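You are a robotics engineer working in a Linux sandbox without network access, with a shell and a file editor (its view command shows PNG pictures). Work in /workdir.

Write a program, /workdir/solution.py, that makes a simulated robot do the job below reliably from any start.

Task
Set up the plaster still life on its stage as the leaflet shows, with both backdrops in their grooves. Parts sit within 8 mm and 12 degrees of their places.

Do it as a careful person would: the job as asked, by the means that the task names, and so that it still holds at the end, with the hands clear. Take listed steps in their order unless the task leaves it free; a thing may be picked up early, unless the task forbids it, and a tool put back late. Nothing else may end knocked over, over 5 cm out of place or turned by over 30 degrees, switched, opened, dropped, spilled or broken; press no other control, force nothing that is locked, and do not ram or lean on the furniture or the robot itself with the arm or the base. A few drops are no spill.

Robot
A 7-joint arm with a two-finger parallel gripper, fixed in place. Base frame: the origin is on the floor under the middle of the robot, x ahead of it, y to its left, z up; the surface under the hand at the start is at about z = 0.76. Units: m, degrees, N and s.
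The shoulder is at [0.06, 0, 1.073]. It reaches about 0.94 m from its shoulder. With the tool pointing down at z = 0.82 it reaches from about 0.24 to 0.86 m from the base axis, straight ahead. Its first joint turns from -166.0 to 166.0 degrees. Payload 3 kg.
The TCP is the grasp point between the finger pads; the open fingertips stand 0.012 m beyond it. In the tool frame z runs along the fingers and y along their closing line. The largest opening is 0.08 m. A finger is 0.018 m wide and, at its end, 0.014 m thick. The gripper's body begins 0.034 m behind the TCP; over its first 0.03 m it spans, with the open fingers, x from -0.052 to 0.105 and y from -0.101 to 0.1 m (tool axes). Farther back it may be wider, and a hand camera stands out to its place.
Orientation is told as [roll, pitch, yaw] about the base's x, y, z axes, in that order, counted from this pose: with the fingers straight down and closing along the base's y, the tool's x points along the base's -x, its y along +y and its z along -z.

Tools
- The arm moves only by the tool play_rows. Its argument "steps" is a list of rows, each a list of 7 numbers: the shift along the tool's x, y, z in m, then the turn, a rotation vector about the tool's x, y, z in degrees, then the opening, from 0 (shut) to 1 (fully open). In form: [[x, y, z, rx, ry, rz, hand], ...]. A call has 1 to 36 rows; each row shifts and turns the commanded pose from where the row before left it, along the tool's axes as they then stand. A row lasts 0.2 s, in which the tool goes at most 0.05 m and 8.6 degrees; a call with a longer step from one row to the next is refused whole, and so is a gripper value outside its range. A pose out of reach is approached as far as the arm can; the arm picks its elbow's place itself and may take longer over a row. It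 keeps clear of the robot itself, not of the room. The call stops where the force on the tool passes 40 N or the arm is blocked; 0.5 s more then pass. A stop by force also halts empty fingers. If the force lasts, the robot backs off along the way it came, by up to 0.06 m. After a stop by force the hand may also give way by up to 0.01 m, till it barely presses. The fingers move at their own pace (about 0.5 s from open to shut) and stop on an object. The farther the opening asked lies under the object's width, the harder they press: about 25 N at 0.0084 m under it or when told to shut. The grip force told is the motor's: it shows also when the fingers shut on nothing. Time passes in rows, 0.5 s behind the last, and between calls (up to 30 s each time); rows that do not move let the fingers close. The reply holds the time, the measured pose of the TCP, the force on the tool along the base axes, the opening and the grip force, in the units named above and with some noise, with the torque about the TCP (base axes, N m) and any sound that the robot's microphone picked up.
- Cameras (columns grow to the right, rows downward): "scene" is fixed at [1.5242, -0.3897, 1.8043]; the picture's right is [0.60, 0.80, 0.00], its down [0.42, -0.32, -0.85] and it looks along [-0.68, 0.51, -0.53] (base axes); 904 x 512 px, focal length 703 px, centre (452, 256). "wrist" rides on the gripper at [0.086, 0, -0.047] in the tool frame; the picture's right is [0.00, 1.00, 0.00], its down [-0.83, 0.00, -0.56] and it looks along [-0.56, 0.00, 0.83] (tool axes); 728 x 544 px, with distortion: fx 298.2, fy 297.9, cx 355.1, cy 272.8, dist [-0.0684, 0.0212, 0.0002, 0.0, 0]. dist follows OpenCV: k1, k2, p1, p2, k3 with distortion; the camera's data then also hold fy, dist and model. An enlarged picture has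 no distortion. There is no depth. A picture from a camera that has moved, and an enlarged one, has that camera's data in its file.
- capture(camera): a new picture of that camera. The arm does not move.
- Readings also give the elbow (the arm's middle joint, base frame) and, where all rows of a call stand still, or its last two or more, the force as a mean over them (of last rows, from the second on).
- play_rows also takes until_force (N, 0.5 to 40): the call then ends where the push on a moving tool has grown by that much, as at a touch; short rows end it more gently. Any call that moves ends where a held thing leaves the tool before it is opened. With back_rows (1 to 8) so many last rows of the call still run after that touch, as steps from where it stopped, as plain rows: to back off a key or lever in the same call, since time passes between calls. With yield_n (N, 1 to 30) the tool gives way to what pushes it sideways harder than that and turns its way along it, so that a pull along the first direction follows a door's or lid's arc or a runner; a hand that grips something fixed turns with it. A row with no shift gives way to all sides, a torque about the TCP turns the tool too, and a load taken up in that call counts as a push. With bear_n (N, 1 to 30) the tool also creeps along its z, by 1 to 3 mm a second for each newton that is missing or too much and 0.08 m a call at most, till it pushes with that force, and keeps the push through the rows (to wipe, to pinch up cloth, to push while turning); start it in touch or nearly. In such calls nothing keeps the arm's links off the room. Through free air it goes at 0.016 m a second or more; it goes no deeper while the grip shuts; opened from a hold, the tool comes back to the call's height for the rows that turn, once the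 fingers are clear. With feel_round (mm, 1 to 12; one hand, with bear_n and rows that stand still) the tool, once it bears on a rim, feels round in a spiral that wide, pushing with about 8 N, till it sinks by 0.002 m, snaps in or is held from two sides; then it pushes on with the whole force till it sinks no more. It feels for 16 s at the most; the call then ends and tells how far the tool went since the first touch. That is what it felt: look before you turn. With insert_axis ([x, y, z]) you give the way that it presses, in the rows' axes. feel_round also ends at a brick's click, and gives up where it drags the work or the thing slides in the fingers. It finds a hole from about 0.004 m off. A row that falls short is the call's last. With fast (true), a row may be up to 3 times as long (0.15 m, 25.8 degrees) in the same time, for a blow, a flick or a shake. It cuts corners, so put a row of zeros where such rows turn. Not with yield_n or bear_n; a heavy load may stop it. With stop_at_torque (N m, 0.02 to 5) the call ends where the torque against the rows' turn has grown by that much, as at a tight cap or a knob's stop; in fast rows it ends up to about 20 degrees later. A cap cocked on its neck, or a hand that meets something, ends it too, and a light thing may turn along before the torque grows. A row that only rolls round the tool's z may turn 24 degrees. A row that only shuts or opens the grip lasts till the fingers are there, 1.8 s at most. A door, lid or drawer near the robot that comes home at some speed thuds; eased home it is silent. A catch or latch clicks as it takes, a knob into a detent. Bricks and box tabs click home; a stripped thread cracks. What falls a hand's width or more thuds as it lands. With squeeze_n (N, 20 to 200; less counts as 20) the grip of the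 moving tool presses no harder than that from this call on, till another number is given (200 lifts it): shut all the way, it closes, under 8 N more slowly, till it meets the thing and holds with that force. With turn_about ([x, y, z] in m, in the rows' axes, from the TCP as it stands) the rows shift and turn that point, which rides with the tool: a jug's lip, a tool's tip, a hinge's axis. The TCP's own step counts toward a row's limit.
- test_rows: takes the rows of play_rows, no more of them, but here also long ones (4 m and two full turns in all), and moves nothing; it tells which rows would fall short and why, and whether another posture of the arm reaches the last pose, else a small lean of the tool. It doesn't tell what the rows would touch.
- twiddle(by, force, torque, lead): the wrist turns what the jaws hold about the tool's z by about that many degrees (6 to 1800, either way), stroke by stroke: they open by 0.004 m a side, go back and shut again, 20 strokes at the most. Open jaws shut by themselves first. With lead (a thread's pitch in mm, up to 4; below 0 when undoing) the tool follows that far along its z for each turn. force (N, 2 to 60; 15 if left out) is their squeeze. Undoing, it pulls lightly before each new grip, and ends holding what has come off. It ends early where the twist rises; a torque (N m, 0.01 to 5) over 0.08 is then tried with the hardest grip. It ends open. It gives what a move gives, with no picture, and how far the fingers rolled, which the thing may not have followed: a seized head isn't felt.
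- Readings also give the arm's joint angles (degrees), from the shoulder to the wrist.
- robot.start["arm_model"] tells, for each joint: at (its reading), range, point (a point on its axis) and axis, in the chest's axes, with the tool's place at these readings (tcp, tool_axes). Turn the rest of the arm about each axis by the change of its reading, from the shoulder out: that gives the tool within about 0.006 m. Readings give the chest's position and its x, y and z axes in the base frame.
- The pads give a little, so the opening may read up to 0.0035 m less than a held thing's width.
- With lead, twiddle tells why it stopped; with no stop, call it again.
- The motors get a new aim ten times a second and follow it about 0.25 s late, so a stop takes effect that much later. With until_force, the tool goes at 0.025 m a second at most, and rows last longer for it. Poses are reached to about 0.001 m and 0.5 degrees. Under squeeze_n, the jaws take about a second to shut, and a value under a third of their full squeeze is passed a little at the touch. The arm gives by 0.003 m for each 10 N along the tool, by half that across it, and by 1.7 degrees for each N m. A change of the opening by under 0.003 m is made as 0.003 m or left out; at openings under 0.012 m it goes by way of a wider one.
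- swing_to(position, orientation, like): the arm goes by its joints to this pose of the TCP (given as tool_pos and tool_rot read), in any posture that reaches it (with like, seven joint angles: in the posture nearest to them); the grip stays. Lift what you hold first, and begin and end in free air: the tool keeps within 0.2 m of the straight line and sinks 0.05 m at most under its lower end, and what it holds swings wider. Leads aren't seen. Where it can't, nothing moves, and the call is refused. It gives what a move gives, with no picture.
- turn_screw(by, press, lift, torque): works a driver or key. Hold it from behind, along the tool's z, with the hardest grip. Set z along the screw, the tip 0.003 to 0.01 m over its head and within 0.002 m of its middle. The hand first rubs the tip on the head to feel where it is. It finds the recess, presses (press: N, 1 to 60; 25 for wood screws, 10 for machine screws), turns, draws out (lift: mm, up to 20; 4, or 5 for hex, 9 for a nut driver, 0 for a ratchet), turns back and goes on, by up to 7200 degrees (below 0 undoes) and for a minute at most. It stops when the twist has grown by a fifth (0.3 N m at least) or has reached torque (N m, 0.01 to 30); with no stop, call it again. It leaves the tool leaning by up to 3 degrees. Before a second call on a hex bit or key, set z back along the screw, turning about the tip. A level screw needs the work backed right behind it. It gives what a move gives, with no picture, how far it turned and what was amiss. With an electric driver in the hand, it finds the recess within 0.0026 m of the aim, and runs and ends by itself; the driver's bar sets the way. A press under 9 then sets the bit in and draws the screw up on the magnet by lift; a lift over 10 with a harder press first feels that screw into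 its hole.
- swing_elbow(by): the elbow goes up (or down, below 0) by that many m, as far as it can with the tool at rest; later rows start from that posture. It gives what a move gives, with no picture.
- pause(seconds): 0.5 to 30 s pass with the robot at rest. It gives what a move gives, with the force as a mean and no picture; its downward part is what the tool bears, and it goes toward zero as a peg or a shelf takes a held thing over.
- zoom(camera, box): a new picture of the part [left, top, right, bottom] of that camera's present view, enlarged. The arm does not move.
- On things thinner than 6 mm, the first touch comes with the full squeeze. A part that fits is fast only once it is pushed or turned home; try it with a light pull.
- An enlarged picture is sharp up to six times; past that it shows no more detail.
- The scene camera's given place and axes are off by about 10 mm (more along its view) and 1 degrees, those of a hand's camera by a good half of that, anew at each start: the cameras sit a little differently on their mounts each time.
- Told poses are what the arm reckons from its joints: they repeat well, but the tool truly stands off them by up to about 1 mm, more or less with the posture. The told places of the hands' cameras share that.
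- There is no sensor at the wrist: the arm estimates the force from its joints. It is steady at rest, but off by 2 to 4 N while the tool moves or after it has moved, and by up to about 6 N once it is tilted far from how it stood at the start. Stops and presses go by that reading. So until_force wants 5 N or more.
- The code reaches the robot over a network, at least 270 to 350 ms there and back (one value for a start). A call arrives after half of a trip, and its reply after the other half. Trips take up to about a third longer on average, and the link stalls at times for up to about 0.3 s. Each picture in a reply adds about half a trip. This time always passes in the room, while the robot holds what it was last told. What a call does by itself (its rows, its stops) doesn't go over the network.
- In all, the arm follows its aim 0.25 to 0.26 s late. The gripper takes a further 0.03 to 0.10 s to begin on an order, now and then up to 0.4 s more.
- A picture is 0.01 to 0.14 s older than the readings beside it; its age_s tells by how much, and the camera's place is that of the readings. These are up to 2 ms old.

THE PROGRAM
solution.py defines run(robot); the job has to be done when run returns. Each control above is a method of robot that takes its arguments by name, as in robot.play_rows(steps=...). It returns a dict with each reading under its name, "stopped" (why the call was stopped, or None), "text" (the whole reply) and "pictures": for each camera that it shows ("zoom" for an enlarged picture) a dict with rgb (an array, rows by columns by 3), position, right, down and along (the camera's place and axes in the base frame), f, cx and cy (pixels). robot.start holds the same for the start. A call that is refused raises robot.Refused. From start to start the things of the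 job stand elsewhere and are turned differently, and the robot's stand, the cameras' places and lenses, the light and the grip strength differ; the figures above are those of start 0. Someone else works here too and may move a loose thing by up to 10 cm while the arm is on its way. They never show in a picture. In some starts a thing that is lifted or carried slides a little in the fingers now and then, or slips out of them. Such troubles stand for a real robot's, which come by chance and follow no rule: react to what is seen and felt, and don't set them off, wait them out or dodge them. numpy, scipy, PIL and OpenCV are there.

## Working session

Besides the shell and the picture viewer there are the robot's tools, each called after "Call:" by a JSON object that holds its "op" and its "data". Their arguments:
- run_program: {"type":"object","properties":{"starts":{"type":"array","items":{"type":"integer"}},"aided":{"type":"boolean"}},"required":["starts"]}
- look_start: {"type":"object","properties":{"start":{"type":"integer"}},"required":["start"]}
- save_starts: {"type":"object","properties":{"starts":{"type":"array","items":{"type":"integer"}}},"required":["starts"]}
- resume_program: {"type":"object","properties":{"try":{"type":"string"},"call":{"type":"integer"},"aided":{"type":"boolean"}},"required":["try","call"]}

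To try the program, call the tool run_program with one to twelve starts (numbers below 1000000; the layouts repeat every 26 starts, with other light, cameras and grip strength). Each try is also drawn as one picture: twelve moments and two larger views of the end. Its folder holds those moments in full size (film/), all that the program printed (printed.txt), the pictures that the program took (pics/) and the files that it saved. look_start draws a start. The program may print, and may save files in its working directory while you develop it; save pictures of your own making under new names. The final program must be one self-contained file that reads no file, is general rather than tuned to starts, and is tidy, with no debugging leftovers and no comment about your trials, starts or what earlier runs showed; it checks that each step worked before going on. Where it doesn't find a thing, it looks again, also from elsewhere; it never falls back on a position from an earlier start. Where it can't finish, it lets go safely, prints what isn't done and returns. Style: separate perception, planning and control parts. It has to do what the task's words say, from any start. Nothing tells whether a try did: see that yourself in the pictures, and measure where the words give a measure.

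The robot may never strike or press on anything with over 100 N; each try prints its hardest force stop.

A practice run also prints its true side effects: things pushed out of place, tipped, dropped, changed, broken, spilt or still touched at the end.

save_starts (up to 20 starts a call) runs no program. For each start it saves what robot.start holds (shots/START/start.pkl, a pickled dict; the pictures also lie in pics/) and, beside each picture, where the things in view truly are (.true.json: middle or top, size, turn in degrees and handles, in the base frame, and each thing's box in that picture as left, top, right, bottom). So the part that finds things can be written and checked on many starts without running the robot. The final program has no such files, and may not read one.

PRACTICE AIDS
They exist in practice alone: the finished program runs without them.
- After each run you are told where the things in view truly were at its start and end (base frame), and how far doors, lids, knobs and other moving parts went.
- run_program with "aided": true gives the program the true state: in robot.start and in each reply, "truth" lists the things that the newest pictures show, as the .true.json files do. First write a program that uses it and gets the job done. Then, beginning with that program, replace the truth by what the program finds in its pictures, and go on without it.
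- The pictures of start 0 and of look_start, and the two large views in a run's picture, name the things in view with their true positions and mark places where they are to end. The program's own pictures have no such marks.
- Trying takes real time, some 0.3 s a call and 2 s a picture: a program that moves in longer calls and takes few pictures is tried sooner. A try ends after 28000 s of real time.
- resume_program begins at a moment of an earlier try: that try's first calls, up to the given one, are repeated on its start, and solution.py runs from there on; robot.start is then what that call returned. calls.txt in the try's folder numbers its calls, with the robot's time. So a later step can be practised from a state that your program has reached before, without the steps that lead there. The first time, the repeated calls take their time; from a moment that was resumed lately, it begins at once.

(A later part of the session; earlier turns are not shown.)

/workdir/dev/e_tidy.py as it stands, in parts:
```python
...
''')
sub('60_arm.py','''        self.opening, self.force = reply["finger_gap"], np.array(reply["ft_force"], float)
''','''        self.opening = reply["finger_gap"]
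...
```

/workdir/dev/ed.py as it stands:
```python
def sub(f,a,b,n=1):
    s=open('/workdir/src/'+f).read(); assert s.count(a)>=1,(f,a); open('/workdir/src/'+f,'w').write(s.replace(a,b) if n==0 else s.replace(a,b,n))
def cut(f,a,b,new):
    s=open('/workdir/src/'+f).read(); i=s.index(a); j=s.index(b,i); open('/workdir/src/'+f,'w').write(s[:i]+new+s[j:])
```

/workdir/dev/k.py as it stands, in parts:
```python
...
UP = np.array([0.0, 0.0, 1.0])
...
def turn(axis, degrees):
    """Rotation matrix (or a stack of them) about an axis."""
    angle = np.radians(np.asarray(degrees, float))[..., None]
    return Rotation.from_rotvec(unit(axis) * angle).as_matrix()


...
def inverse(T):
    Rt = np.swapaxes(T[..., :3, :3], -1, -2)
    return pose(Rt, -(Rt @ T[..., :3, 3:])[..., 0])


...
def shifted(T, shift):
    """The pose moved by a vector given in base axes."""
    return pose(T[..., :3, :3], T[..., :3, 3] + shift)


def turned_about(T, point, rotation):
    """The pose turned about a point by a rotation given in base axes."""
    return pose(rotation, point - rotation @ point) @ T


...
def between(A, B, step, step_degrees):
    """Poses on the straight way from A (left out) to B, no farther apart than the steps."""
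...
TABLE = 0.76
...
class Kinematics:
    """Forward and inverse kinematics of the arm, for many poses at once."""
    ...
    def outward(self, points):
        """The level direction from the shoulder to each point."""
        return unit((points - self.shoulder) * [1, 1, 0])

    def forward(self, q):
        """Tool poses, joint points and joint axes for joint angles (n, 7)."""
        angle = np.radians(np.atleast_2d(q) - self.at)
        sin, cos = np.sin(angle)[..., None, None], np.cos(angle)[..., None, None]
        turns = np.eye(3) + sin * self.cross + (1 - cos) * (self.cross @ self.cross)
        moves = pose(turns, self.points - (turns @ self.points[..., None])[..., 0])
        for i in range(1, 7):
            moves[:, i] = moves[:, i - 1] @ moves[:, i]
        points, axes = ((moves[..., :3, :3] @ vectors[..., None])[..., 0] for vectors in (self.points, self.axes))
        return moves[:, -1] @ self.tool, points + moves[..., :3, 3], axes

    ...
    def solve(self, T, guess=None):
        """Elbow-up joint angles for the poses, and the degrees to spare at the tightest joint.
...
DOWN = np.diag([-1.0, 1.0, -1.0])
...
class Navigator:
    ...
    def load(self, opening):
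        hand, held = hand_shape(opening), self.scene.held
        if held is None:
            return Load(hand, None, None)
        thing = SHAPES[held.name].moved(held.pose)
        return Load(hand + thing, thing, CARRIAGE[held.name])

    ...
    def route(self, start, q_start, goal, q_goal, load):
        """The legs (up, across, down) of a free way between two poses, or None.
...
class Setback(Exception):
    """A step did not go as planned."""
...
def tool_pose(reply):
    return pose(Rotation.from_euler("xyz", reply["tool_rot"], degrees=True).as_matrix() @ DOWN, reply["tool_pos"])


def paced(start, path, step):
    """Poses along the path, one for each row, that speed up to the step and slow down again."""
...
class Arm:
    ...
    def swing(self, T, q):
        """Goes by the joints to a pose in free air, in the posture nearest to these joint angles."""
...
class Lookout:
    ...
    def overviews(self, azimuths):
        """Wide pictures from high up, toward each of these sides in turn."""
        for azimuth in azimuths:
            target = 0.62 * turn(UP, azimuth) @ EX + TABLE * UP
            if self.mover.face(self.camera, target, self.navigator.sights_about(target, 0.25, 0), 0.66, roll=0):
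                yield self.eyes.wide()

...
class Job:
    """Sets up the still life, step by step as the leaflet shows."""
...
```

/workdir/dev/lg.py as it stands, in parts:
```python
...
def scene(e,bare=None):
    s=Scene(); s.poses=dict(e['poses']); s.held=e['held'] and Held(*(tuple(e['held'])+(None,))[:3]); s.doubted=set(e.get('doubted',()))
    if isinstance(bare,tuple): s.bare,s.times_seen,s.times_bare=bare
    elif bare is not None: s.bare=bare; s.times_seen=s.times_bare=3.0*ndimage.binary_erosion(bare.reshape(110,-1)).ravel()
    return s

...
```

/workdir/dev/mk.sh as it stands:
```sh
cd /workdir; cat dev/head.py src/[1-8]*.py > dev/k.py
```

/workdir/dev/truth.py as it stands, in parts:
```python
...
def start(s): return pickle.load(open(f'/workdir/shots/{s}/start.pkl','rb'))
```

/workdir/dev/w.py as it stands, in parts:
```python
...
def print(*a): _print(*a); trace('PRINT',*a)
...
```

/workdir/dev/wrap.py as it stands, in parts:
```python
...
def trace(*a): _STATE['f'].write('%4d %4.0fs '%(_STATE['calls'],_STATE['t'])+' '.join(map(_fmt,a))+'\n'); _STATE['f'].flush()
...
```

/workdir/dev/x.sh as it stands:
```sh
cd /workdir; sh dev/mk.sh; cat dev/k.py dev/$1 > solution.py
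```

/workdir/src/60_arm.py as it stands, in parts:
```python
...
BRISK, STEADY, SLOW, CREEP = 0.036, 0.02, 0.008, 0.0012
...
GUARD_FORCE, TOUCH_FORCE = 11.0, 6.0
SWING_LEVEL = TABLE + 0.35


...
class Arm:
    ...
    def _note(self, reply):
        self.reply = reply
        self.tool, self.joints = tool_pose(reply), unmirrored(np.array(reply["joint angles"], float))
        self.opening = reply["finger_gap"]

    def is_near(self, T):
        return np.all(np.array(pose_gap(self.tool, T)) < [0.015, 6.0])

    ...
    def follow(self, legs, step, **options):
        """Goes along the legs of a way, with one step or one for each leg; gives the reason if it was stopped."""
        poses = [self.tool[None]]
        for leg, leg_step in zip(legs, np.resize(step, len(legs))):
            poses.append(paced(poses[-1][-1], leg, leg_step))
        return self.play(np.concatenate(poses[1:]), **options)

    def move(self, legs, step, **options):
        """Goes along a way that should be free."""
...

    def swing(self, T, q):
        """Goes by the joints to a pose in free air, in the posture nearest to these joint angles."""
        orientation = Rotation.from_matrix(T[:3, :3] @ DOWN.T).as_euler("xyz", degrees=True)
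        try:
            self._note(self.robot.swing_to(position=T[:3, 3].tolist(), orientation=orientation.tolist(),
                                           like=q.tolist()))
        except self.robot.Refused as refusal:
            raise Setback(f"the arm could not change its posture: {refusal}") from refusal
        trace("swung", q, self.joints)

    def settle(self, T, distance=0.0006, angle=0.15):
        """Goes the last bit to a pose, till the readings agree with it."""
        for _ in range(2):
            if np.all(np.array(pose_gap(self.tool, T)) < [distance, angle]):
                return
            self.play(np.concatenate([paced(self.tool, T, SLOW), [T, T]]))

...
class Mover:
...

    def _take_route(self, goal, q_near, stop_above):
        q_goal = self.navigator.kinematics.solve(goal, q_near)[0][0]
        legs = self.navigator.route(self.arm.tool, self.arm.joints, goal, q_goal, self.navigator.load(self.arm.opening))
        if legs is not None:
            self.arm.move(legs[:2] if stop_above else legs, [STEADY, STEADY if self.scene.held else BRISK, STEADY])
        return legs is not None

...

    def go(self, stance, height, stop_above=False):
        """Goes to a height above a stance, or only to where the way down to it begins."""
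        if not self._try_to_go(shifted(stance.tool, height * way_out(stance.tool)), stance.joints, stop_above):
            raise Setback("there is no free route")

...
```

View /workdir/dev/p160.png

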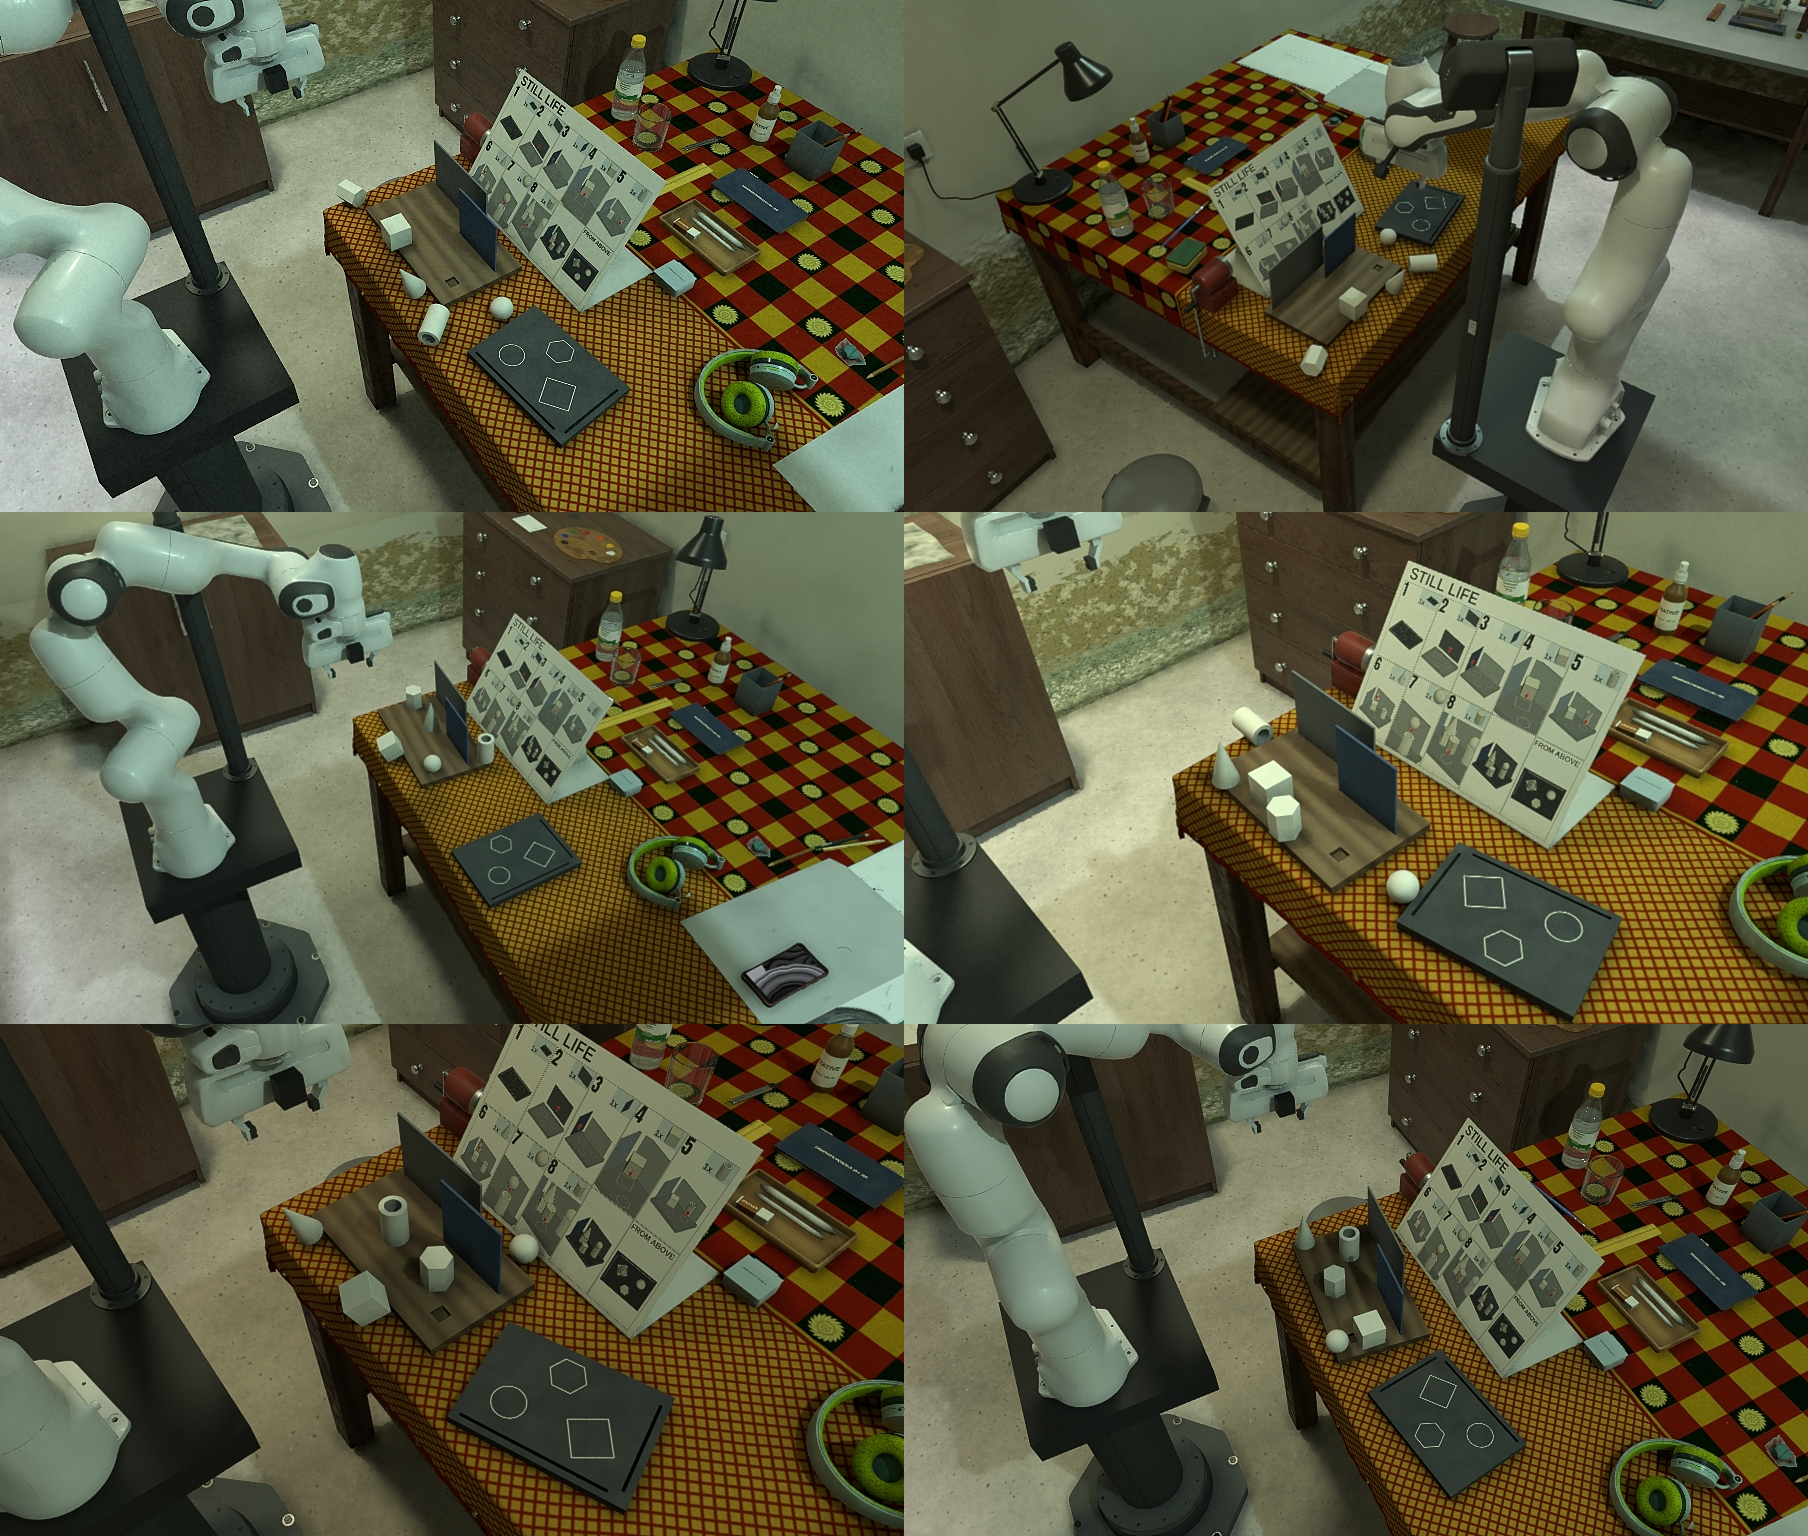

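```bash
cd /workdir/dev; cat > t160.py <<'E'
import pickle,numpy as np
np.set_printoptions(precision=3,suppress=True)
def ray(n,u,v):
    p=pickle.load(open(f'/workdir/shots/{n}/start.pkl','rb'))['pictures']['scene']
    return np.array(p['position']),np.array(p['along'])+np.array(p['right'])*(u-p['cx'])/p['f']+np.array(p['down'])*(v-p['cy'])/p['f']
for n,u,v in((160,206,277),(4,1463-904,437),(2,238,768-512),(3,940-904,852-512),(22,122,1285-1024),(24,1146-904,1268-1024)):
    o,d=ray(n,u,v); print(n,o+d*(0.745-o[2])/d[2])
o,d=ray(4,1463-904,437); b=o+d*(0.745-o[2])/d[2]
for u,v in((1518-904,50),(1505-904,165),(1445-904,45),(1578-904,60),(1442-904,105)):
    o,d=ray(4,u,v); t=((b-o)[:2]@d[:2])/(d[:2]@d[:2]); print(o+t*d)
E
python t160.py
```

```text
160 [-0.184  0.182  0.745]
4 [-0.157  0.137  0.745]
2 [-0.2    0.184  0.745]
3 [-0.157  0.158  0.745]
22 [-0.192  0.191  0.745]
24 [-0.136  0.176  0.745]
[-0.162  0.151  1.577]
[-0.159  0.144  1.405]
[-0.204  0.232  1.578]
[-0.141  0.08   1.574]
[-0.202  0.229  1.493]
```

```bash
cd /workdir/dev; python - <<'E'
from PIL import Image
a=Image.open('/workdir/shots/160/pics/000_wrist.png').convert('RGB'); b=Image.open('/workdir/shots/160/pics/000_scene.png').convert('RGB').crop((0,0,364,272)).resize((728,544),Image.LANCZOS)
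sh=Image.new('RGB',(1456,544)); sh.paste(a,(0,0)); sh.paste(b,(728,0)); sh.save('p160.png')
E
ls ../runs/054_start160/film | head -20
```

```text
00_0s.png
01_6s.png
02_6s.png
03_19s.png
04_36s.png
05_57s.png
06_57s.png
07_83s.png
08_107s.png
09_117s.png
10_117s.png
11_121s.png
```

View /workdir/dev/p160.png

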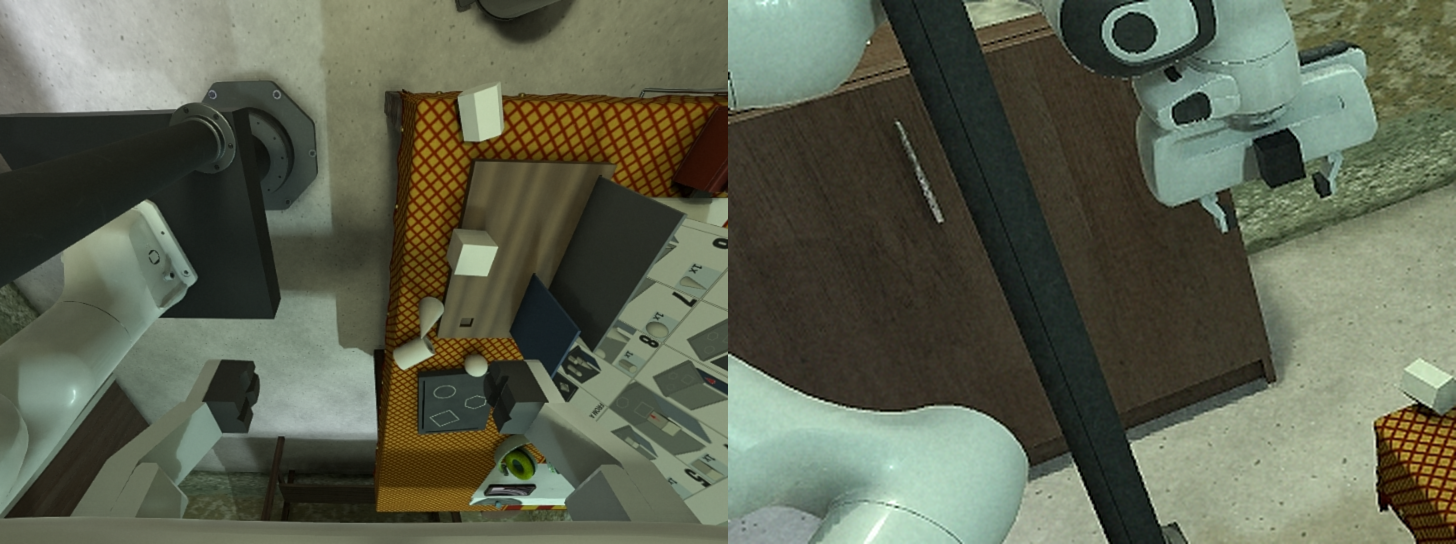

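```bash
cd /workdir/dev; cat > t160.py <<'E'
import pickle,numpy as np,cv2
np.set_printoptions(precision=3,suppress=True)
p=pickle.load(open('/workdir/shots/160/start.pkl','rb'))['pictures']['wrist']
K=np.array([[p['f'],0,p['cx']],[0,p['fy'],p['cy']],[0,0,1]])
def ray(u,v):
    x,y=cv2.undistortPoints(np.array([[[u,v]]],float),K,np.array(p['dist']))[0,0]
    return np.array(p['position']),np.array(p['along'])+np.array(p['right'])*x+np.array(p['down'])*y
for u,v in((202,138),(246,110),(280,315)):
    o,d=ray(u,v); print(o+d*(0.745-o[2])/d[2])
E
python t160.py
cat > w12.py <<'E'
def run(robot):
    K=Kinematics(robot.start); T=tool_pose(robot.start); q=np.array(robot.start['joint angles'])
    def test(name,G):
        P=paced(T,between(T,G,0.01,5),0.036)
        st=inverse(np.concatenate([T[None],P[:-1]]))@P
        rows=np.column_stack([st[:,:3,3],Rotation.from_matrix(st[:,:3,:3]).as_rotvec(degrees=True),np.ones(len(st))]).tolist()
        try: r=robot.test_rows(steps=rows[:36]); print(name,len(rows),r['text'].replace('\n',' | ')[:330])
        except robot.Refused as e: print(name,'refused',e)
    for v in ([.2,0,0],[0,.2,0],[0,0,.25],[0,.15,.2],[.15,.15,0],[0,.1,-.1],[.2,.1,-.1],[-.1,.1,0]):
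        test(v,shifted(T,np.array(v)))
    for a in (-60,-30,30):
        test(('turn',a),turned_about(T,T[:3,3],turn(UP,a)))
    test('about shoulder',turned_about(T,K.shoulder,turn(UP,-35)))
E
sh x.sh w12.py
```

```text
[-0.167  0.186  0.745]
[-0.199  0.25   0.745]
[0.14  0.246 0.745]
```

Call:
{"op": "run_program", "data": {"starts": [160], "aided": true}}

```text
start 160: the program ran to its end; ended at 4 s after 12 calls; force stops 0; side effects: none; picture: runs/059_start160/film.png
truly, at the start (base frame, m): still-life stage middle [0.404, 0.604, 0.769], turned -173.0 degrees; wide backdrop middle [-0.026, 0.698, 0.834], turned 0.0 degrees; narrow backdrop middle [0.097, 0.66, 0.834], turned 0.0 degrees; plaster cube middle [-0.022, 0.538, 0.8], turned -4.0 degrees; plaster tube middle [0.212, 0.485, 0.78], turned 41.0 degrees; plaster cone middle [0.108, 0.491, 0.805], turned -177.0 degrees; plaster ball middle [0.25, 0.614, 0.782], turned 84.0 degrees; plaster prism middle [-0.198, 0.521, 0.781], turned -71.0 degrees
truly, at the end (base frame, m): still-life stage middle [0.404, 0.604, 0.769], turned -173.0 degrees; wide backdrop middle [-0.026, 0.698, 0.834], turned 0.0 degrees; narrow backdrop middle [0.097, 0.66, 0.834], turned 0.0 degrees; plaster cube middle [-0.022, 0.538, 0.8], turned -4.0 degrees; plaster tube middle [0.212, 0.485, 0.78], turned 41.0 degrees; plaster cone middle [0.108, 0.491, 0.805], turned -177.0 degrees; plaster ball middle [0.25, 0.614, 0.782], turned 84.0 degrees; plaster prism middle [-0.198, 0.521, 0.781], turned -71.0 degrees
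[0.2, 0, 0] 8 would fall short: row 4, 5, 6, 7, 8 (row 4: the arm would meet the robot's body; short by 0.019 m and 0.0 degrees; another posture of the arm reaches the last pose)
[0, 0.2, 0] 8 would fall short: row 7, 8 (row 7: the arm would meet the robot's body; short by 0.019 m and 0.0 degrees; another posture of the arm reaches the last pose)
[0, 0, 0.25] 9 would fall short: row 5, 6, 7, 8, 9 (row 5: the arm would meet the robot's body; short by 0.009 m and 0.0 degrees; no clear posture reaches the last pose from here; it does with the tool turned by [0.0, -30.0, 0.0] degrees about the base axes)
[0, 0.15, 0.2] 9 would fall short: row 7, 8, 9 (row 7: the arm would meet the robot's body; short by 0.018 m and 0.0 degrees; another posture of the arm reaches the last pose)
[0.15, 0.15, 0] 8 would fall short: row 7, 8 (row 7: the arm would meet the robot's body; short by 0.015 m and 0.0 degrees; another posture of the arm reaches the last pose)
[0, 0.1, -0.1] 6 every row is in reach
[0.2, 0.1, -0.1] 9 would fall short: row 4 (row 4: the arm would meet the robot's body; short by 0.006 m and 0.0 degrees; another posture of the arm reaches the last pose)
[-0.1, 0.1, 0] 6 every row is in reach
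('turn', -60) 10 every row is in reach
('turn', -30) 6 every row is in reach
('turn', 30) 6 every row is in reach
about shoulder 10 would fall short: row 4, 6, 7, 8, 9, 10 (row 4: the arm would meet the robot's body; short by 0.019 m and 3.0 degrees; another posture of the arm reaches the last pose)
```

```bash
cd /workdir/dev; cat > w12.py <<'E'
def run(robot):
    job=Job(robot); arm=job.arm; K=job.planner.kinematics
    job.mover._unwind=lambda: (_ for _ in ()).throw(Setback('x'))
    try: next(job.lookout.overviews((75,)))
    except Setback as e: print('stuck',arm.joints)
    def sw(q):
        q=np.array(q,float); T=K.forward(q)[0][0]
        try: arm.swing(T,q); print('ok',q.round(),'->',np.round(arm.reply['joint angles']),arm.tool[:3,3].round(2),arm.reply['time_s'],arm.reply['stopped']); return True
        except Setback as e: print('no',q.round(),T[:3,3].round(2),str(e)[38:100]); return False
    q=arm.joints.copy()
    w=K.forward(q)[1][0,5]-K.shoulder; heading=np.degrees(np.arctan2(w[1],w[0])); print(heading)
    for h in (heading,heading+20,heading+40):
        if sw([min(h,160),-20,0,40,0,110,0]): break
    else:
        sw(q+[30,0,0,0,0,0,0])
        q=arm.joints.copy(); up=np.array([min(heading+35,160),-20,0,40,0,110,0])
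        if not sw(up):
            for s in (1/3,2/3,1): sw(q+s*(up-q))
    for q in ([60,-20,0,40,0,110,0],[60,5,0,70,0,110,0]): sw(q)
E
sh x.sh w12.py
```

```text
(no output)
```

Call:
{"op": "run_program", "data": {"starts": [160], "aided": true}}

```text
start 160: the program ran to its end; ended at 13 s after 5 calls; force stops 0; side effects: none; picture: runs/060_start160/film.png
truly, at the start (base frame, m): still-life stage middle [0.404, 0.604, 0.769], turned -173.0 degrees; wide backdrop middle [-0.026, 0.698, 0.834], turned 0.0 degrees; narrow backdrop middle [0.097, 0.66, 0.834], turned 0.0 degrees; plaster cube middle [-0.022, 0.538, 0.8], turned -4.0 degrees; plaster tube middle [0.212, 0.485, 0.78], turned 41.0 degrees; plaster cone middle [0.108, 0.491, 0.805], turned -177.0 degrees; plaster ball middle [0.25, 0.614, 0.782], turned 84.0 degrees; plaster prism middle [-0.198, 0.521, 0.781], turned -71.0 degrees
truly, at the end (base frame, m): still-life stage middle [0.404, 0.604, 0.769], turned -173.0 degrees; wide backdrop middle [-0.026, 0.698, 0.834], turned 0.0 degrees; narrow backdrop middle [0.097, 0.66, 0.834], turned 0.0 degrees; plaster cube middle [-0.022, 0.538, 0.8], turned -4.0 degrees; plaster tube middle [0.212, 0.485, 0.78], turned 41.0 degrees; plaster cone middle [0.108, 0.491, 0.805], turned -177.0 degrees; plaster ball middle [0.25, 0.614, 0.782], turned 84.0 degrees; plaster prism middle [-0.198, 0.521, 0.781], turned -71.0 degrees
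stuck [ 20.  -71.6  56.3 126.6  58.3 104.8  47.8]
120.58393960836877
no [121. -20.   0.  40.   0. 110.   0.] [-0.06  0.21  1.72] it found no way there; nothing moved
ok [141. -20.   0.  40.   0. 110.   0.] -> [134. -20.   1.  40.   5. 110.  -1.] [-0.12  0.15  1.72] 7.6 None
ok [ 60. -20.   0.  40.   0. 110.   0.] -> [ 59. -19.   0.  39.   0. 111.  -0.] [0.18 0.21 1.72] 10.8 None
ok [ 60.   5.   0.  70.   0. 110.   0.] -> [ 56.   5.   4.  70.  -0. 110.   0.] [0.32 0.46 1.35] 12.8 None
```

```bash
cd /workdir/dev; python - <<'E'
from ed import *
f='60_arm.py'
sub(f,'''SWING_LEVEL = TABLE + 0.35
''','''
# The arm swings by its joints only above this level. Postures are given without the first joint, the heading.
SWING_LEVEL = TABLE + 0.35
UPRIGHT, READY = (-20, 0, 40, 0, 110, 0), (5, 0, 70, 0, 110, 0)
FREE_HEADING = 55
''')
cut(f,'    def swing(self, T, q):','    def settle(self','''    def swing(self, T, joints):
        """Goes by the joints to a pose in free air, in the posture nearest to these angles; tells whether it did."""
        orientation = Rotation.from_matrix(T[:3, :3] @ DOWN.T).as_euler("xyz", degrees=True)
        with suppress(self.robot.Refused):
            self._note(self.robot.swing_to(position=T[:3, 3].tolist(), orientation=orientation.tolist(), like=joints))
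        trace("swung", joints, self.joints)
        return self.is_near(T)

''')
cut(f,'    def _take_route(self','    def go(self, stance','''    def _swing(self, heading, posture):
        joints = [float(angle) for angle in (heading, *posture)]
        return self.arm.swing(self.navigator.kinematics.forward(joints)[0][0], joints)

    def _unhook(self):
        """Frees an arm that is caught behind the stand's mast: stands it upright, and brings it round to the front."""
        tool = self.arm.tool
        self.arm.follow([shifted(tool, max(0.0, SWING_LEVEL - tool[2, 3]) * UP)], STEADY)
        x, y, _ = self.navigator.kinematics.outward(tool[:3, 3])
        headings = np.degrees(np.arctan2(y, x)) + np.array([20, 30, 40, 0])
        return (self.arm.tool[2, 3] > SWING_LEVEL - 0.05 and any(self._swing(heading, UPRIGHT) for heading in headings)
                and all(self._swing(FREE_HEADING, posture) for posture in (UPRIGHT, READY)))

    def _try_to_go(self, goal, q_near, stop_above=False, may_unhook=True):
        q_goal = self.navigator.kinematics.solve(goal, q_near)[0][0]
        legs = self.navigator.route(self.arm.tool, self.arm.joints, goal, q_goal, self.navigator.load(self.arm.opening))
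        if legs is None:
            return False
        try:
            self.arm.move(legs[:2] if stop_above else legs, [STEADY, STEADY if self.scene.held else BRISK, STEADY])
        except ShortFall:
            return (may_unhook and not self.scene.held and self._unhook()
                    and self._try_to_go(goal, q_near, stop_above, may_unhook=False))
        return True

''')
E
sh x.sh wrap.py; python - <<'E'
import json,glob
for n in range(26):
    t=json.load(open(glob.glob(f'/workdir/shots/{n}/pics/*scene.true.json')[0]))
    t=t if isinstance(t,list) else t.get('things',t)
    import numpy as np
    best=max((np.degrees(np.arctan2(x['middle'][1],x['middle'][0]-0.06)),x['name']) for x in t if 'middle' in x)
    print(n,round(best[0]),best[1],end='; ')
E
```

```text
Traceback (most recent call last):
  File "<stdin>", line 6, in <module>
ValueError: max() iterable argument is empty
```

```bash
cd /workdir/dev; head -c 500 ../shots/3/pics/000_scene.true.json; echo; python -c "import ast;ast.parse(open('/workdir/solution.py').read())"; grep -n "_unhook" ../solution.py | head
```

```text
{"time_s": 0.0, "things": [{"name": "still-life stage", "centre": [0.517, 0.643, 0.769], "size": [0.24, 0.17, 0.018], "yaw": 11.0, "tilt": 0, "foot_top_z": [0.76, 0.778], "box": [492, 330, 719, 512]}, {"name": "wide backdrop", "centre": [0.123, 0.704, 0.834], "size": [0.2, 0.004, 0.14], "yaw": -5.0, "tilt": 1, "foot_top_z": [0.764, 0.904], "box": [388, 158, 472, 251]}, {"name": "narrow backdrop", "centre": [0.242, 0.656, 0.834], "size": [0.13, 0.004, 0.14], "yaw": -5.0, "tilt": 1, "foot_top_z": 
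2062:    def _unhook(self):
2071:    def _try_to_go(self, goal, q_near, stop_above=False, may_unhook=True):
2079:            return (may_unhook and not self.scene.held and self._unhook()
2080:                    and self._try_to_go(goal, q_near, stop_above, may_unhook=False))
```

```bash
cd /workdir/dev; python - <<'E'
import json,glob,numpy as np
for n in range(26):
    t=json.load(open(glob.glob(f'/workdir/shots/{n}/pics/*scene.true.json')[0]))['things']
    best=max((np.degrees(np.arctan2(x['centre'][1],x['centre'][0]-0.06)),x['name'][-5:]) for x in t)
    print(n,round(best[0]),best[1],end='; ')
E
```

```text
0 105  cone; 1 102  cone; 2 108 prism; 3 99  tube; 4 116 prism; 5 89  tube; 6 59  cone; 7 96  cone; 8 63  cone; 9 58  tube; 10 89  tube; 11 69  cube; 12 61  tube; 13 86  cone; 14 86 kdrop; 15 70 prism; 16 103  cone; 17 98  tube; 18 94  cone; 19 81  tube; 20 93  cone; 21 98  cube; 22 107 crank; 23 65  tube; 24 104 crank; 25 108  cone; 
```

Call:
{"op": "run_program", "data": {"starts": [160,181,182,184,186], "aided": true}}

```text
start 160: the program ran to its end; ended at 902 s after 348 calls; force stops 0; side effects: none; picture: runs/061_start160/film.png
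truly, at the start (base frame, m): still-life stage middle [0.404, 0.604, 0.769], turned -173.0 degrees; wide backdrop middle [-0.026, 0.698, 0.834], turned 0.0 degrees; narrow backdrop middle [0.097, 0.66, 0.834], turned 0.0 degrees; plaster cube middle [-0.022, 0.538, 0.8], turned -4.0 degrees; plaster tube middle [0.212, 0.485, 0.78], turned 41.0 degrees; plaster cone middle [0.108, 0.491, 0.805], turned -177.0 degrees; plaster ball middle [0.25, 0.614, 0.782], turned 84.0 degrees; plaster prism middle [-0.198, 0.521, 0.781], turned -71.0 degrees
truly, at the end (base frame, m): still-life stage middle [0.402, 0.603, 0.769], turned -174.0 degrees; wide backdrop middle [0.402, 0.532, 0.836], turned 6.0 degrees; narrow backdrop middle [0.51, 0.614, 0.836], turned 96.0 degrees; plaster cube middle [0.453, 0.586, 0.802], turned 35.0 degrees; plaster tube middle [0.343, 0.568, 0.812], turned 59.0 degrees; plaster cone middle [0.45, 0.587, 0.866], turned 103.0 degrees; plaster ball middle [0.343, 0.568, 0.864], turned 169.0 degrees; plaster prism middle [0.387, 0.646, 0.804], turned -115.0 degrees; cast board middle [0.019, 0.621, 0.768], turned 0.0 degrees; still-life leaflet middle [0.118, 0.84, 0.893], turned 0.0 degrees
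truly, parts that move: sharpener crank turns from 0 (shut) to 360 (open) degrees: 0 at the start, 0 to 0 on the way, 0 at the end; eraser case lid turns from 0 (shut) to 120 (open) degrees: -0 at the start, -0 to -0 on the way, -0 at the end; plain ear cup turns from 0 (shut) to 95 (open) degrees: 0 at the start, 0 to 0 on the way, 0 at the end; keyed ear cup turns from 0 (shut) to 95 (open) degrees: 0 at the start, 0 to 0 on the way, 0 at the end
Setback: the arm was stopped: stopped in row 11: the held thing left the tool; the commanded pose is now the measured one.
Setback: the arm was stopped: stopped in row 9: the held thing left the tool; the commanded pose is now the measured one.
Setback: the arm was stopped: stopped in row 12: the held thing left the tool; the commanded pose is now the measured one.
The still life is set up.

start 181: the program ran to its end; ended at 768 s after 294 calls; force stops 0; side effects: none; picture: runs/061_start181/film.png
truly, at the start (base frame, m): still-life stage middle [0.466, 0.601, 0.769], turned -159.0 degrees; wide backdrop middle [0.032, 0.689, 0.834], turned 0.0 degrees; narrow backdrop middle [0.155, 0.651, 0.834], turned 0.0 degrees; plaster cube middle [-0.059, 0.594, 0.8], turned 57.0 degrees; plaster tube middle [0.102, 0.598, 0.81], turned 153.0 degrees; plaster cone middle [-0.098, 0.491, 0.805], turned 175.0 degrees; plaster ball middle [0.339, 0.699, 0.782], turned 89.0 degrees; plaster prism middle [0.186, 0.467, 0.781], turned 2.0 degrees
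truly, at the end (base frame, m): still-life stage middle [0.465, 0.6, 0.769], turned -160.0 degrees; wide backdrop middle [0.484, 0.528, 0.836], turned 20.0 degrees; narrow backdrop middle [0.564, 0.635, 0.836], turned -70.0 degrees; plaster cube middle [0.518, 0.595, 0.802], turned -40.0 degrees; plaster tube middle [0.416, 0.551, 0.812], turned -154.0 degrees; plaster cone middle [0.516, 0.596, 0.866], turned 58.0 degrees; plaster ball middle [0.416, 0.551, 0.864], turned 106.0 degrees; plaster prism middle [0.438, 0.636, 0.804], turned -100.0 degrees; plain ear cup middle [0.701, 0.83, 0.801], turned to 0.0 degrees (shut 0.0, open 95.0); folding headphones middle [0.688, 0.868, 0.784], turned 0.0 degrees; keyed ear cup middle [0.679, 0.922, 0.8], turned to 0.0 degrees (shut 0.0, open 95.0); eraser case lid middle [0.42, 0.947, 0.787], turned to -0.0 degrees (shut 0.0, open 120.0)
truly, parts that move: sharpener crank turns from 0 (shut) to 360 (open) degrees: 0 at the start, 0 to 0 on the way, 0 at the end; plain ear cup turns from 0 (shut) to 95 (open) degrees: 0 at the start, 0 to 0 on the way, 0 at the end; eraser case lid turns from 0 (shut) to 120 (open) degrees: -0 at the start, -0 to -0 on the way, -0 at the end; keyed ear cup turns from 0 (shut) to 95 (open) degrees: 0 at the start, 0 to 0 on the way, 0 at the end; headphones power key slides from 0 (shut) to 1 (open) mm: -0 at the start, -0 to -0 on the way, -0 at the end
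The still life is set up.

start 182: the program ran to its end; ended at 860 s after 326 calls; force stops 0; side effects: none; picture: runs/061_start182/film.png
truly, at the start (base frame, m): still-life stage middle [0.625, 0.501, 0.769], turned -75.0 degrees; wide backdrop middle [0.122, 0.567, 0.834], turned 6.0 degrees; narrow backdrop middle [0.248, 0.542, 0.834], turned 6.0 degrees; plaster cube middle [0.175, 0.434, 0.8], turned -19.0 degrees; plaster tube middle [0.017, 0.511, 0.81], turned 66.0 degrees; plaster cone middle [-0.044, 0.396, 0.771], turned 87.0 degrees; plaster ball middle [0.267, 0.448, 0.798], turned 104.0 degrees; plaster prism middle [0.139, 0.511, 0.802], turned -5.0 degrees
truly, at the end (base frame, m): still-life stage middle [0.622, 0.497, 0.769], turned -75.0 degrees; wide backdrop middle [0.699, 0.509, 0.836], turned 105.0 degrees; narrow backdrop middle [0.594, 0.599, 0.836], turned 15.0 degrees; plaster cube middle [0.631, 0.549, 0.802], turned -135.0 degrees; plaster tube middle [0.664, 0.445, 0.812], turned -173.0 degrees; plaster cone middle [0.63, 0.549, 0.866], turned 72.0 degrees; plaster ball middle [0.664, 0.445, 0.864], turned 89.0 degrees; plaster prism middle [0.581, 0.474, 0.804], turned -15.0 degrees; plain ear cup middle [0.801, 0.73, 0.801], turned to 0.0 degrees (shut 0.0, open 95.0); folding headphones middle [0.788, 0.768, 0.784], turned 0.0 degrees; headphones power key middle [0.789, 0.802, 0.831], slid to -0.0 (shut 0.0, open 0.001); keyed ear cup middle [0.779, 0.822, 0.8], turned to 0.0 degrees (shut 0.0, open 95.0)
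truly, parts that move: eraser case lid turns from 0 (shut) to 120 (open) degrees: -0 at the start, -0 to -0 on the way, -0 at the end; plain ear cup turns from 0 (shut) to 95 (open) degrees: 0 at the start, 0 to 0 on the way, 0 at the end; sharpener crank turns from 0 (shut) to 360 (open) degrees: 0 at the start, 0 to 0 on the way, 0 at the end; keyed ear cup turns from 0 (shut) to 95 (open) degrees: 0 at the start, 0 to 0 on the way, 0 at the end; headphones power key slides from 0 (shut) to 1 (open) mm: -0 at the start, -0 to -0 on the way, -0 at the end
Setback: the arm was stopped: stopped in row 8: the held thing left the tool; the commanded pose is now the measured one.
The still life is set up.

start 184: the program ran to its end; ended at 753 s after 266 calls; force stops 0; side effects: none; picture: runs/061_start184/film.png
truly, at the start (base frame, m): still-life stage middle [0.44, 0.637, 0.769], turned -89.0 degrees; wide backdrop middle [-0.057, 0.733, 0.834], turned -4.0 degrees; narrow backdrop middle [0.063, 0.688, 0.834], turned -4.0 degrees; plaster cube middle [-0.013, 0.533, 0.792], turned -103.0 degrees; plaster tube middle [0.128, 0.736, 0.81], turned 69.0 degrees; plaster cone middle [-0.049, 0.67, 0.816], turned 169.0 degrees; plaster ball middle [0.1, 0.599, 0.795], turned -4.0 degrees; plaster prism middle [-0.156, 0.67, 0.802], turned 96.0 degrees
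truly, at the end (base frame, m): still-life stage middle [0.435, 0.631, 0.769], turned -89.0 degrees; wide backdrop middle [0.509, 0.625, 0.836], turned -89.0 degrees; narrow backdrop middle [0.434, 0.739, 0.836], turned -179.0 degrees; plaster cube middle [0.456, 0.679, 0.802], turned 31.0 degrees; plaster tube middle [0.465, 0.57, 0.812], turned 33.0 degrees; plaster cone middle [0.458, 0.68, 0.866], turned 133.0 degrees; plaster ball middle [0.465, 0.57, 0.864], turned -33.0 degrees; plaster prism middle [0.391, 0.617, 0.804], turned -29.0 degrees; plain ear cup middle [0.651, 0.88, 0.801], turned to 0.0 degrees (shut 0.0, open 95.0); folding headphones middle [0.638, 0.918, 0.784], turned 0.0 degrees; eraser case lid middle [0.37, 0.997, 0.787], turned to -0.0 degrees (shut 0.0, open 120.0); still-life leaflet middle [0.118, 0.89, 0.893], turned 0.0 degrees; eraser case middle [0.37, 1.0, 0.773], turned 0.0 degrees; keyed ear cup middle [0.629, 0.972, 0.8], turned to 0.0 degrees (shut 0.0, open 95.0)
truly, parts that move: plain ear cup turns from 0 (shut) to 95 (open) degrees: 0 at the start, 0 to 0 on the way, 0 at the end; sharpener crank turns from 0 (shut) to 360 (open) degrees: 0 at the start, 0 to 0 on the way, 0 at the end; keyed ear cup turns from 0 (shut) to 95 (open) degrees: 0 at the start, 0 to 0 on the way, 0 at the end; eraser case lid turns from 0 (shut) to 120 (open) degrees: -0 at the start, -0 to -0 on the way, -0 at the end; headphones power key slides from 0 (shut) to 1 (open) mm: -0 at the start, -0 to -0 on the way, -0 at the end
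The still life is set up.

start 186: the program ran to its end; ended at 949 s after 347 calls; force stops 0; side effects: none; picture: runs/061_start186/film.png
truly, at the start (base frame, m): still-life stage middle [0.404, 0.604, 0.769], turned -173.0 degrees; wide backdrop middle [-0.026, 0.698, 0.834], turned 0.0 degrees; narrow backdrop middle [0.097, 0.66, 0.834], turned 0.0 degrees; plaster cube middle [-0.022, 0.538, 0.8], turned -4.0 degrees; plaster tube middle [0.212, 0.485, 0.78], turned 41.0 degrees; plaster cone middle [0.108, 0.491, 0.805], turned -177.0 degrees; plaster ball middle [0.25, 0.614, 0.782], turned 84.0 degrees; plaster prism middle [-0.198, 0.521, 0.781], turned -71.0 degrees
truly, at the end (base frame, m): still-life stage middle [0.402, 0.602, 0.769], turned -174.0 degrees; wide backdrop middle [0.401, 0.526, 0.836], turned 6.0 degrees; narrow backdrop middle [0.512, 0.613, 0.836], turned 96.0 degrees; plaster cube middle [0.452, 0.584, 0.802], turned 35.0 degrees; plaster tube middle [0.343, 0.569, 0.812], turned -112.0 degrees; plaster ball middle [0.343, 0.569, 0.864], turned 2.0 degrees; plaster prism middle [-0.198, 0.521, 0.781], turned -71.0 degrees; cast board middle [0.019, 0.621, 0.768], turned 0.0 degrees; sharpener crank middle [-0.237, 0.85, 0.811], turned to 0.0 degrees (shut 0.0, open 360.0); shavings tray middle [-0.149, 0.85, 0.783], turned 0.0 degrees
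truly, parts that move: sharpener crank turns from 0 (shut) to 360 (open) degrees: 0 at the start, 0 to 0 on the way, 0 at the end; eraser case lid turns from 0 (shut) to 120 (open) degrees: -0 at the start, -0 to -0 on the way, -0 at the end; plain ear cup turns from 0 (shut) to 95 (open) degrees: 0 at the start, 0 to 0 on the way, 0 at the end; keyed ear cup turns from 0 (shut) to 95 (open) degrees: 0 at the start, 0 to 0 on the way, 0 at the end
Setback: there is no place to look from.
Setback: the tube is not where it was.
Setback: the arm was stopped: stopped in row 5: the arm was blocked (arm near the robot's body); the commanded pose is now the measured one.
Setback: there is no free route.
Setback: there is no free route.
Setback: there is no free route.
Setback: there is no free route.
Setback: there is no free route.
Not done: prism.
```

```bash
cd /workdir/runs; grep -c SHORT 061*/trace.txt; grep -n "SHORT\|swung\|PRINT\|STEP\|STOP\|plan " 061_start186/trace.txt | cut -c1-230; echo; grep -n "SHORT\|swung\|plan prism" 061_start160/trace.txt | cut -c1-230
```

```text
061_start160/trace.txt:1
061_start181/trace.txt:0
061_start182/trace.txt:0
061_start184/trace.txt:0
061_start186/trace.txt:9
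15:  23   82s STEP wide backdrop
22:  27  107s plan wide backdrop True 0.225 [63.,0.,43.] 0 Transfer 0 0
36:  55  182s STEP narrow backdrop
41:  59  195s plan narrow backdrop True 0.197 [-24.5,0.,43.] 0 Transfer 0 0
54:  87  269s STEP cube
57:  91  281s plan cube True 4.32 [2.7,0.,7.5] 20 Transfer 20 0
76: 133  384s STEP tube
79: 137  394s plan tube False 11.1 [-8.5,0.,3.1] 70 Transfer 20.6 18
86: 159  454s PRINT Setback: there is no place to look from.
87: 160  462s SHORT , approached as far as the arm can: row 4 (row 4: joint 3 at its end (1 is at the shoulder [126.1,-16.,-16.3,157.2,77.2,-9.9,-202.3]
97: 167  479s STEP tube
100: 171  495s plan tube True 1.25 [0.,0.,27.] 0 Transfer 0.265 0
108: 182  526s PRINT Setback: the tube is not where it was.
114: 189  543s STEP tube
117: 193  554s plan tube True 1.25 [0.,0.,27.] 0 Transfer 0.16 0
126: 213  604s STEP cone
128: 217  616s plan cone True 4.6 [0.,0.,12.] 0 Transfer 22.2 0
138: 241  675s STEP ball
140: 245  685s plan ball True 1.82 [0.,0.,2.] 0 Transfer 0 0
150: 269  741s STEP prism
151: 272  750s SHORT , approached as far as the arm can: row 5 (row 5: the arm would meet the robot's body; sho [136.,28.7,-19.8,95.9,-0.3,80.7,-47.6]
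152: 274  754s SHORT , approached as far as the arm can: row 2 (row 2: the arm would meet the robot's body; sho [134.,24.4,-17.6,91.2,-2.4,89.2,-47.1]
153: 276  757s STOP stopped in row 5: the arm was blocked (arm near the robot's body); the commanded pose is n
154: 276  757s PRINT Setback: the arm was stopped: stopped in row 5: the arm was blocked (arm near the robot's 
155: 277  758s SHORT , approached as far as the arm can: row 2 (row 2: the arm would meet the robot's body; sho [134.3,24.3,-17.9,92.1,-0.8,87.4,-34.2]
156: 278  759s STOP stopped in row 1: the arm was blocked (arm near the robot's body); the commanded pose is n
161: 284  772s STEP prism
163: 288  784s plan prism False 6.6 [-0.,-3.8,6.2] 50 Transfer 39.9 8
164: 290  793s SHORT , approached as far as the arm can: row 3 (row 3: the arm would meet the robot's body; sho [135.,31.6,-16.5,90.1,6.1,81.4,44.2]
165: 291  794s PRINT Setback: there is no free route.
170: 298  810s STEP prism
172: 302  823s plan prism False 6.6 [-0.,-3.8,6.2] 50 Transfer 39.9 8
173: 304  831s SHORT , approached as far as the arm can: row 4 (row 4: the arm would meet the robot's body; sho [135.4,32.1,-16.6,90.,5.,81.5,41.3]
174: 305  832s PRINT Setback: there is no free route.
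179: 312  849s STEP prism
181: 316  861s plan prism False 6.62 [-0.,-3.8,6.2] 50 Transfer 39.9 8
182: 318  870s SHORT , approached as far as the arm can: row 4 (row 4: the arm would meet the robot's body; sho [135.1,31.6,-16.5,90.5,5.6,80.9,42.8]
183: 319  871s PRINT Setback: there is no free route.
188: 326  887s STEP prism
190: 330  899s plan prism False 6.46 [-0.,-3.8,6.2] 50 Transfer 39.8 8
191: 332  908s SHORT , approached as far as the arm can: row 4 (row 4: the arm would meet the robot's body; sho [135.7,31.7,-17.,90.6,5.5,80.9,41.5]
192: 333  909s PRINT Setback: there is no free route.
197: 340  926s STEP prism
199: 344  938s plan prism False 6.54 [-0.,-3.8,6.2] 50 Transfer 39.8 8
200: 346  948s SHORT , approached as far as the arm can: row 4 (row 4: the arm would meet the robot's body; sho [135.5,32.1,-16.9,90.,5.5,81.3,42.2]
201: 347  949s PRINT Setback: there is no free route.
202: 347  949s PRINT Not done: prism.

1:   1    3s SHORT , approached as far as the arm can: row 5 (row 5: the arm would meet the robot's body; sho [19.9,-71.7,56.3,126.7,58.6,104.9,47.8]
2:   2    4s swung (132,-20,0,40,0,110,0) [19.9,-71.7,56.3,126.7,58.6,104.9,47.9]
3:   3    9s swung (142,-20,0,40,0,110,0) [134.6,-20.2,1.4,40.3,5.6,109.9,-1.7]
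4:   4   13s swung (55,-20,0,40,0,110,0) [54.1,-19.8,0.2,39.6,0.5,110.2,-0.3]
5:   5   14s swung (55,5,0,70,0,110,0) [51.4,5.1,4.,69.8,-0.3,110.1,0.5]
137: 250  668s plan prism False 7.13 [0.,4.7,4.7] 70 Transfer 20 8
148: 273  728s plan prism False 6.54 [-0.,-3.8,6.2] 50 Transfer 40.1 8
160: 297  793s plan prism True 1.42 [0.,0.,19.] 10 Transfer 9.85 0
171: 320  847s plan prism True 1.24 [0.,0.,11.] 0 Transfer 0.164 0
```

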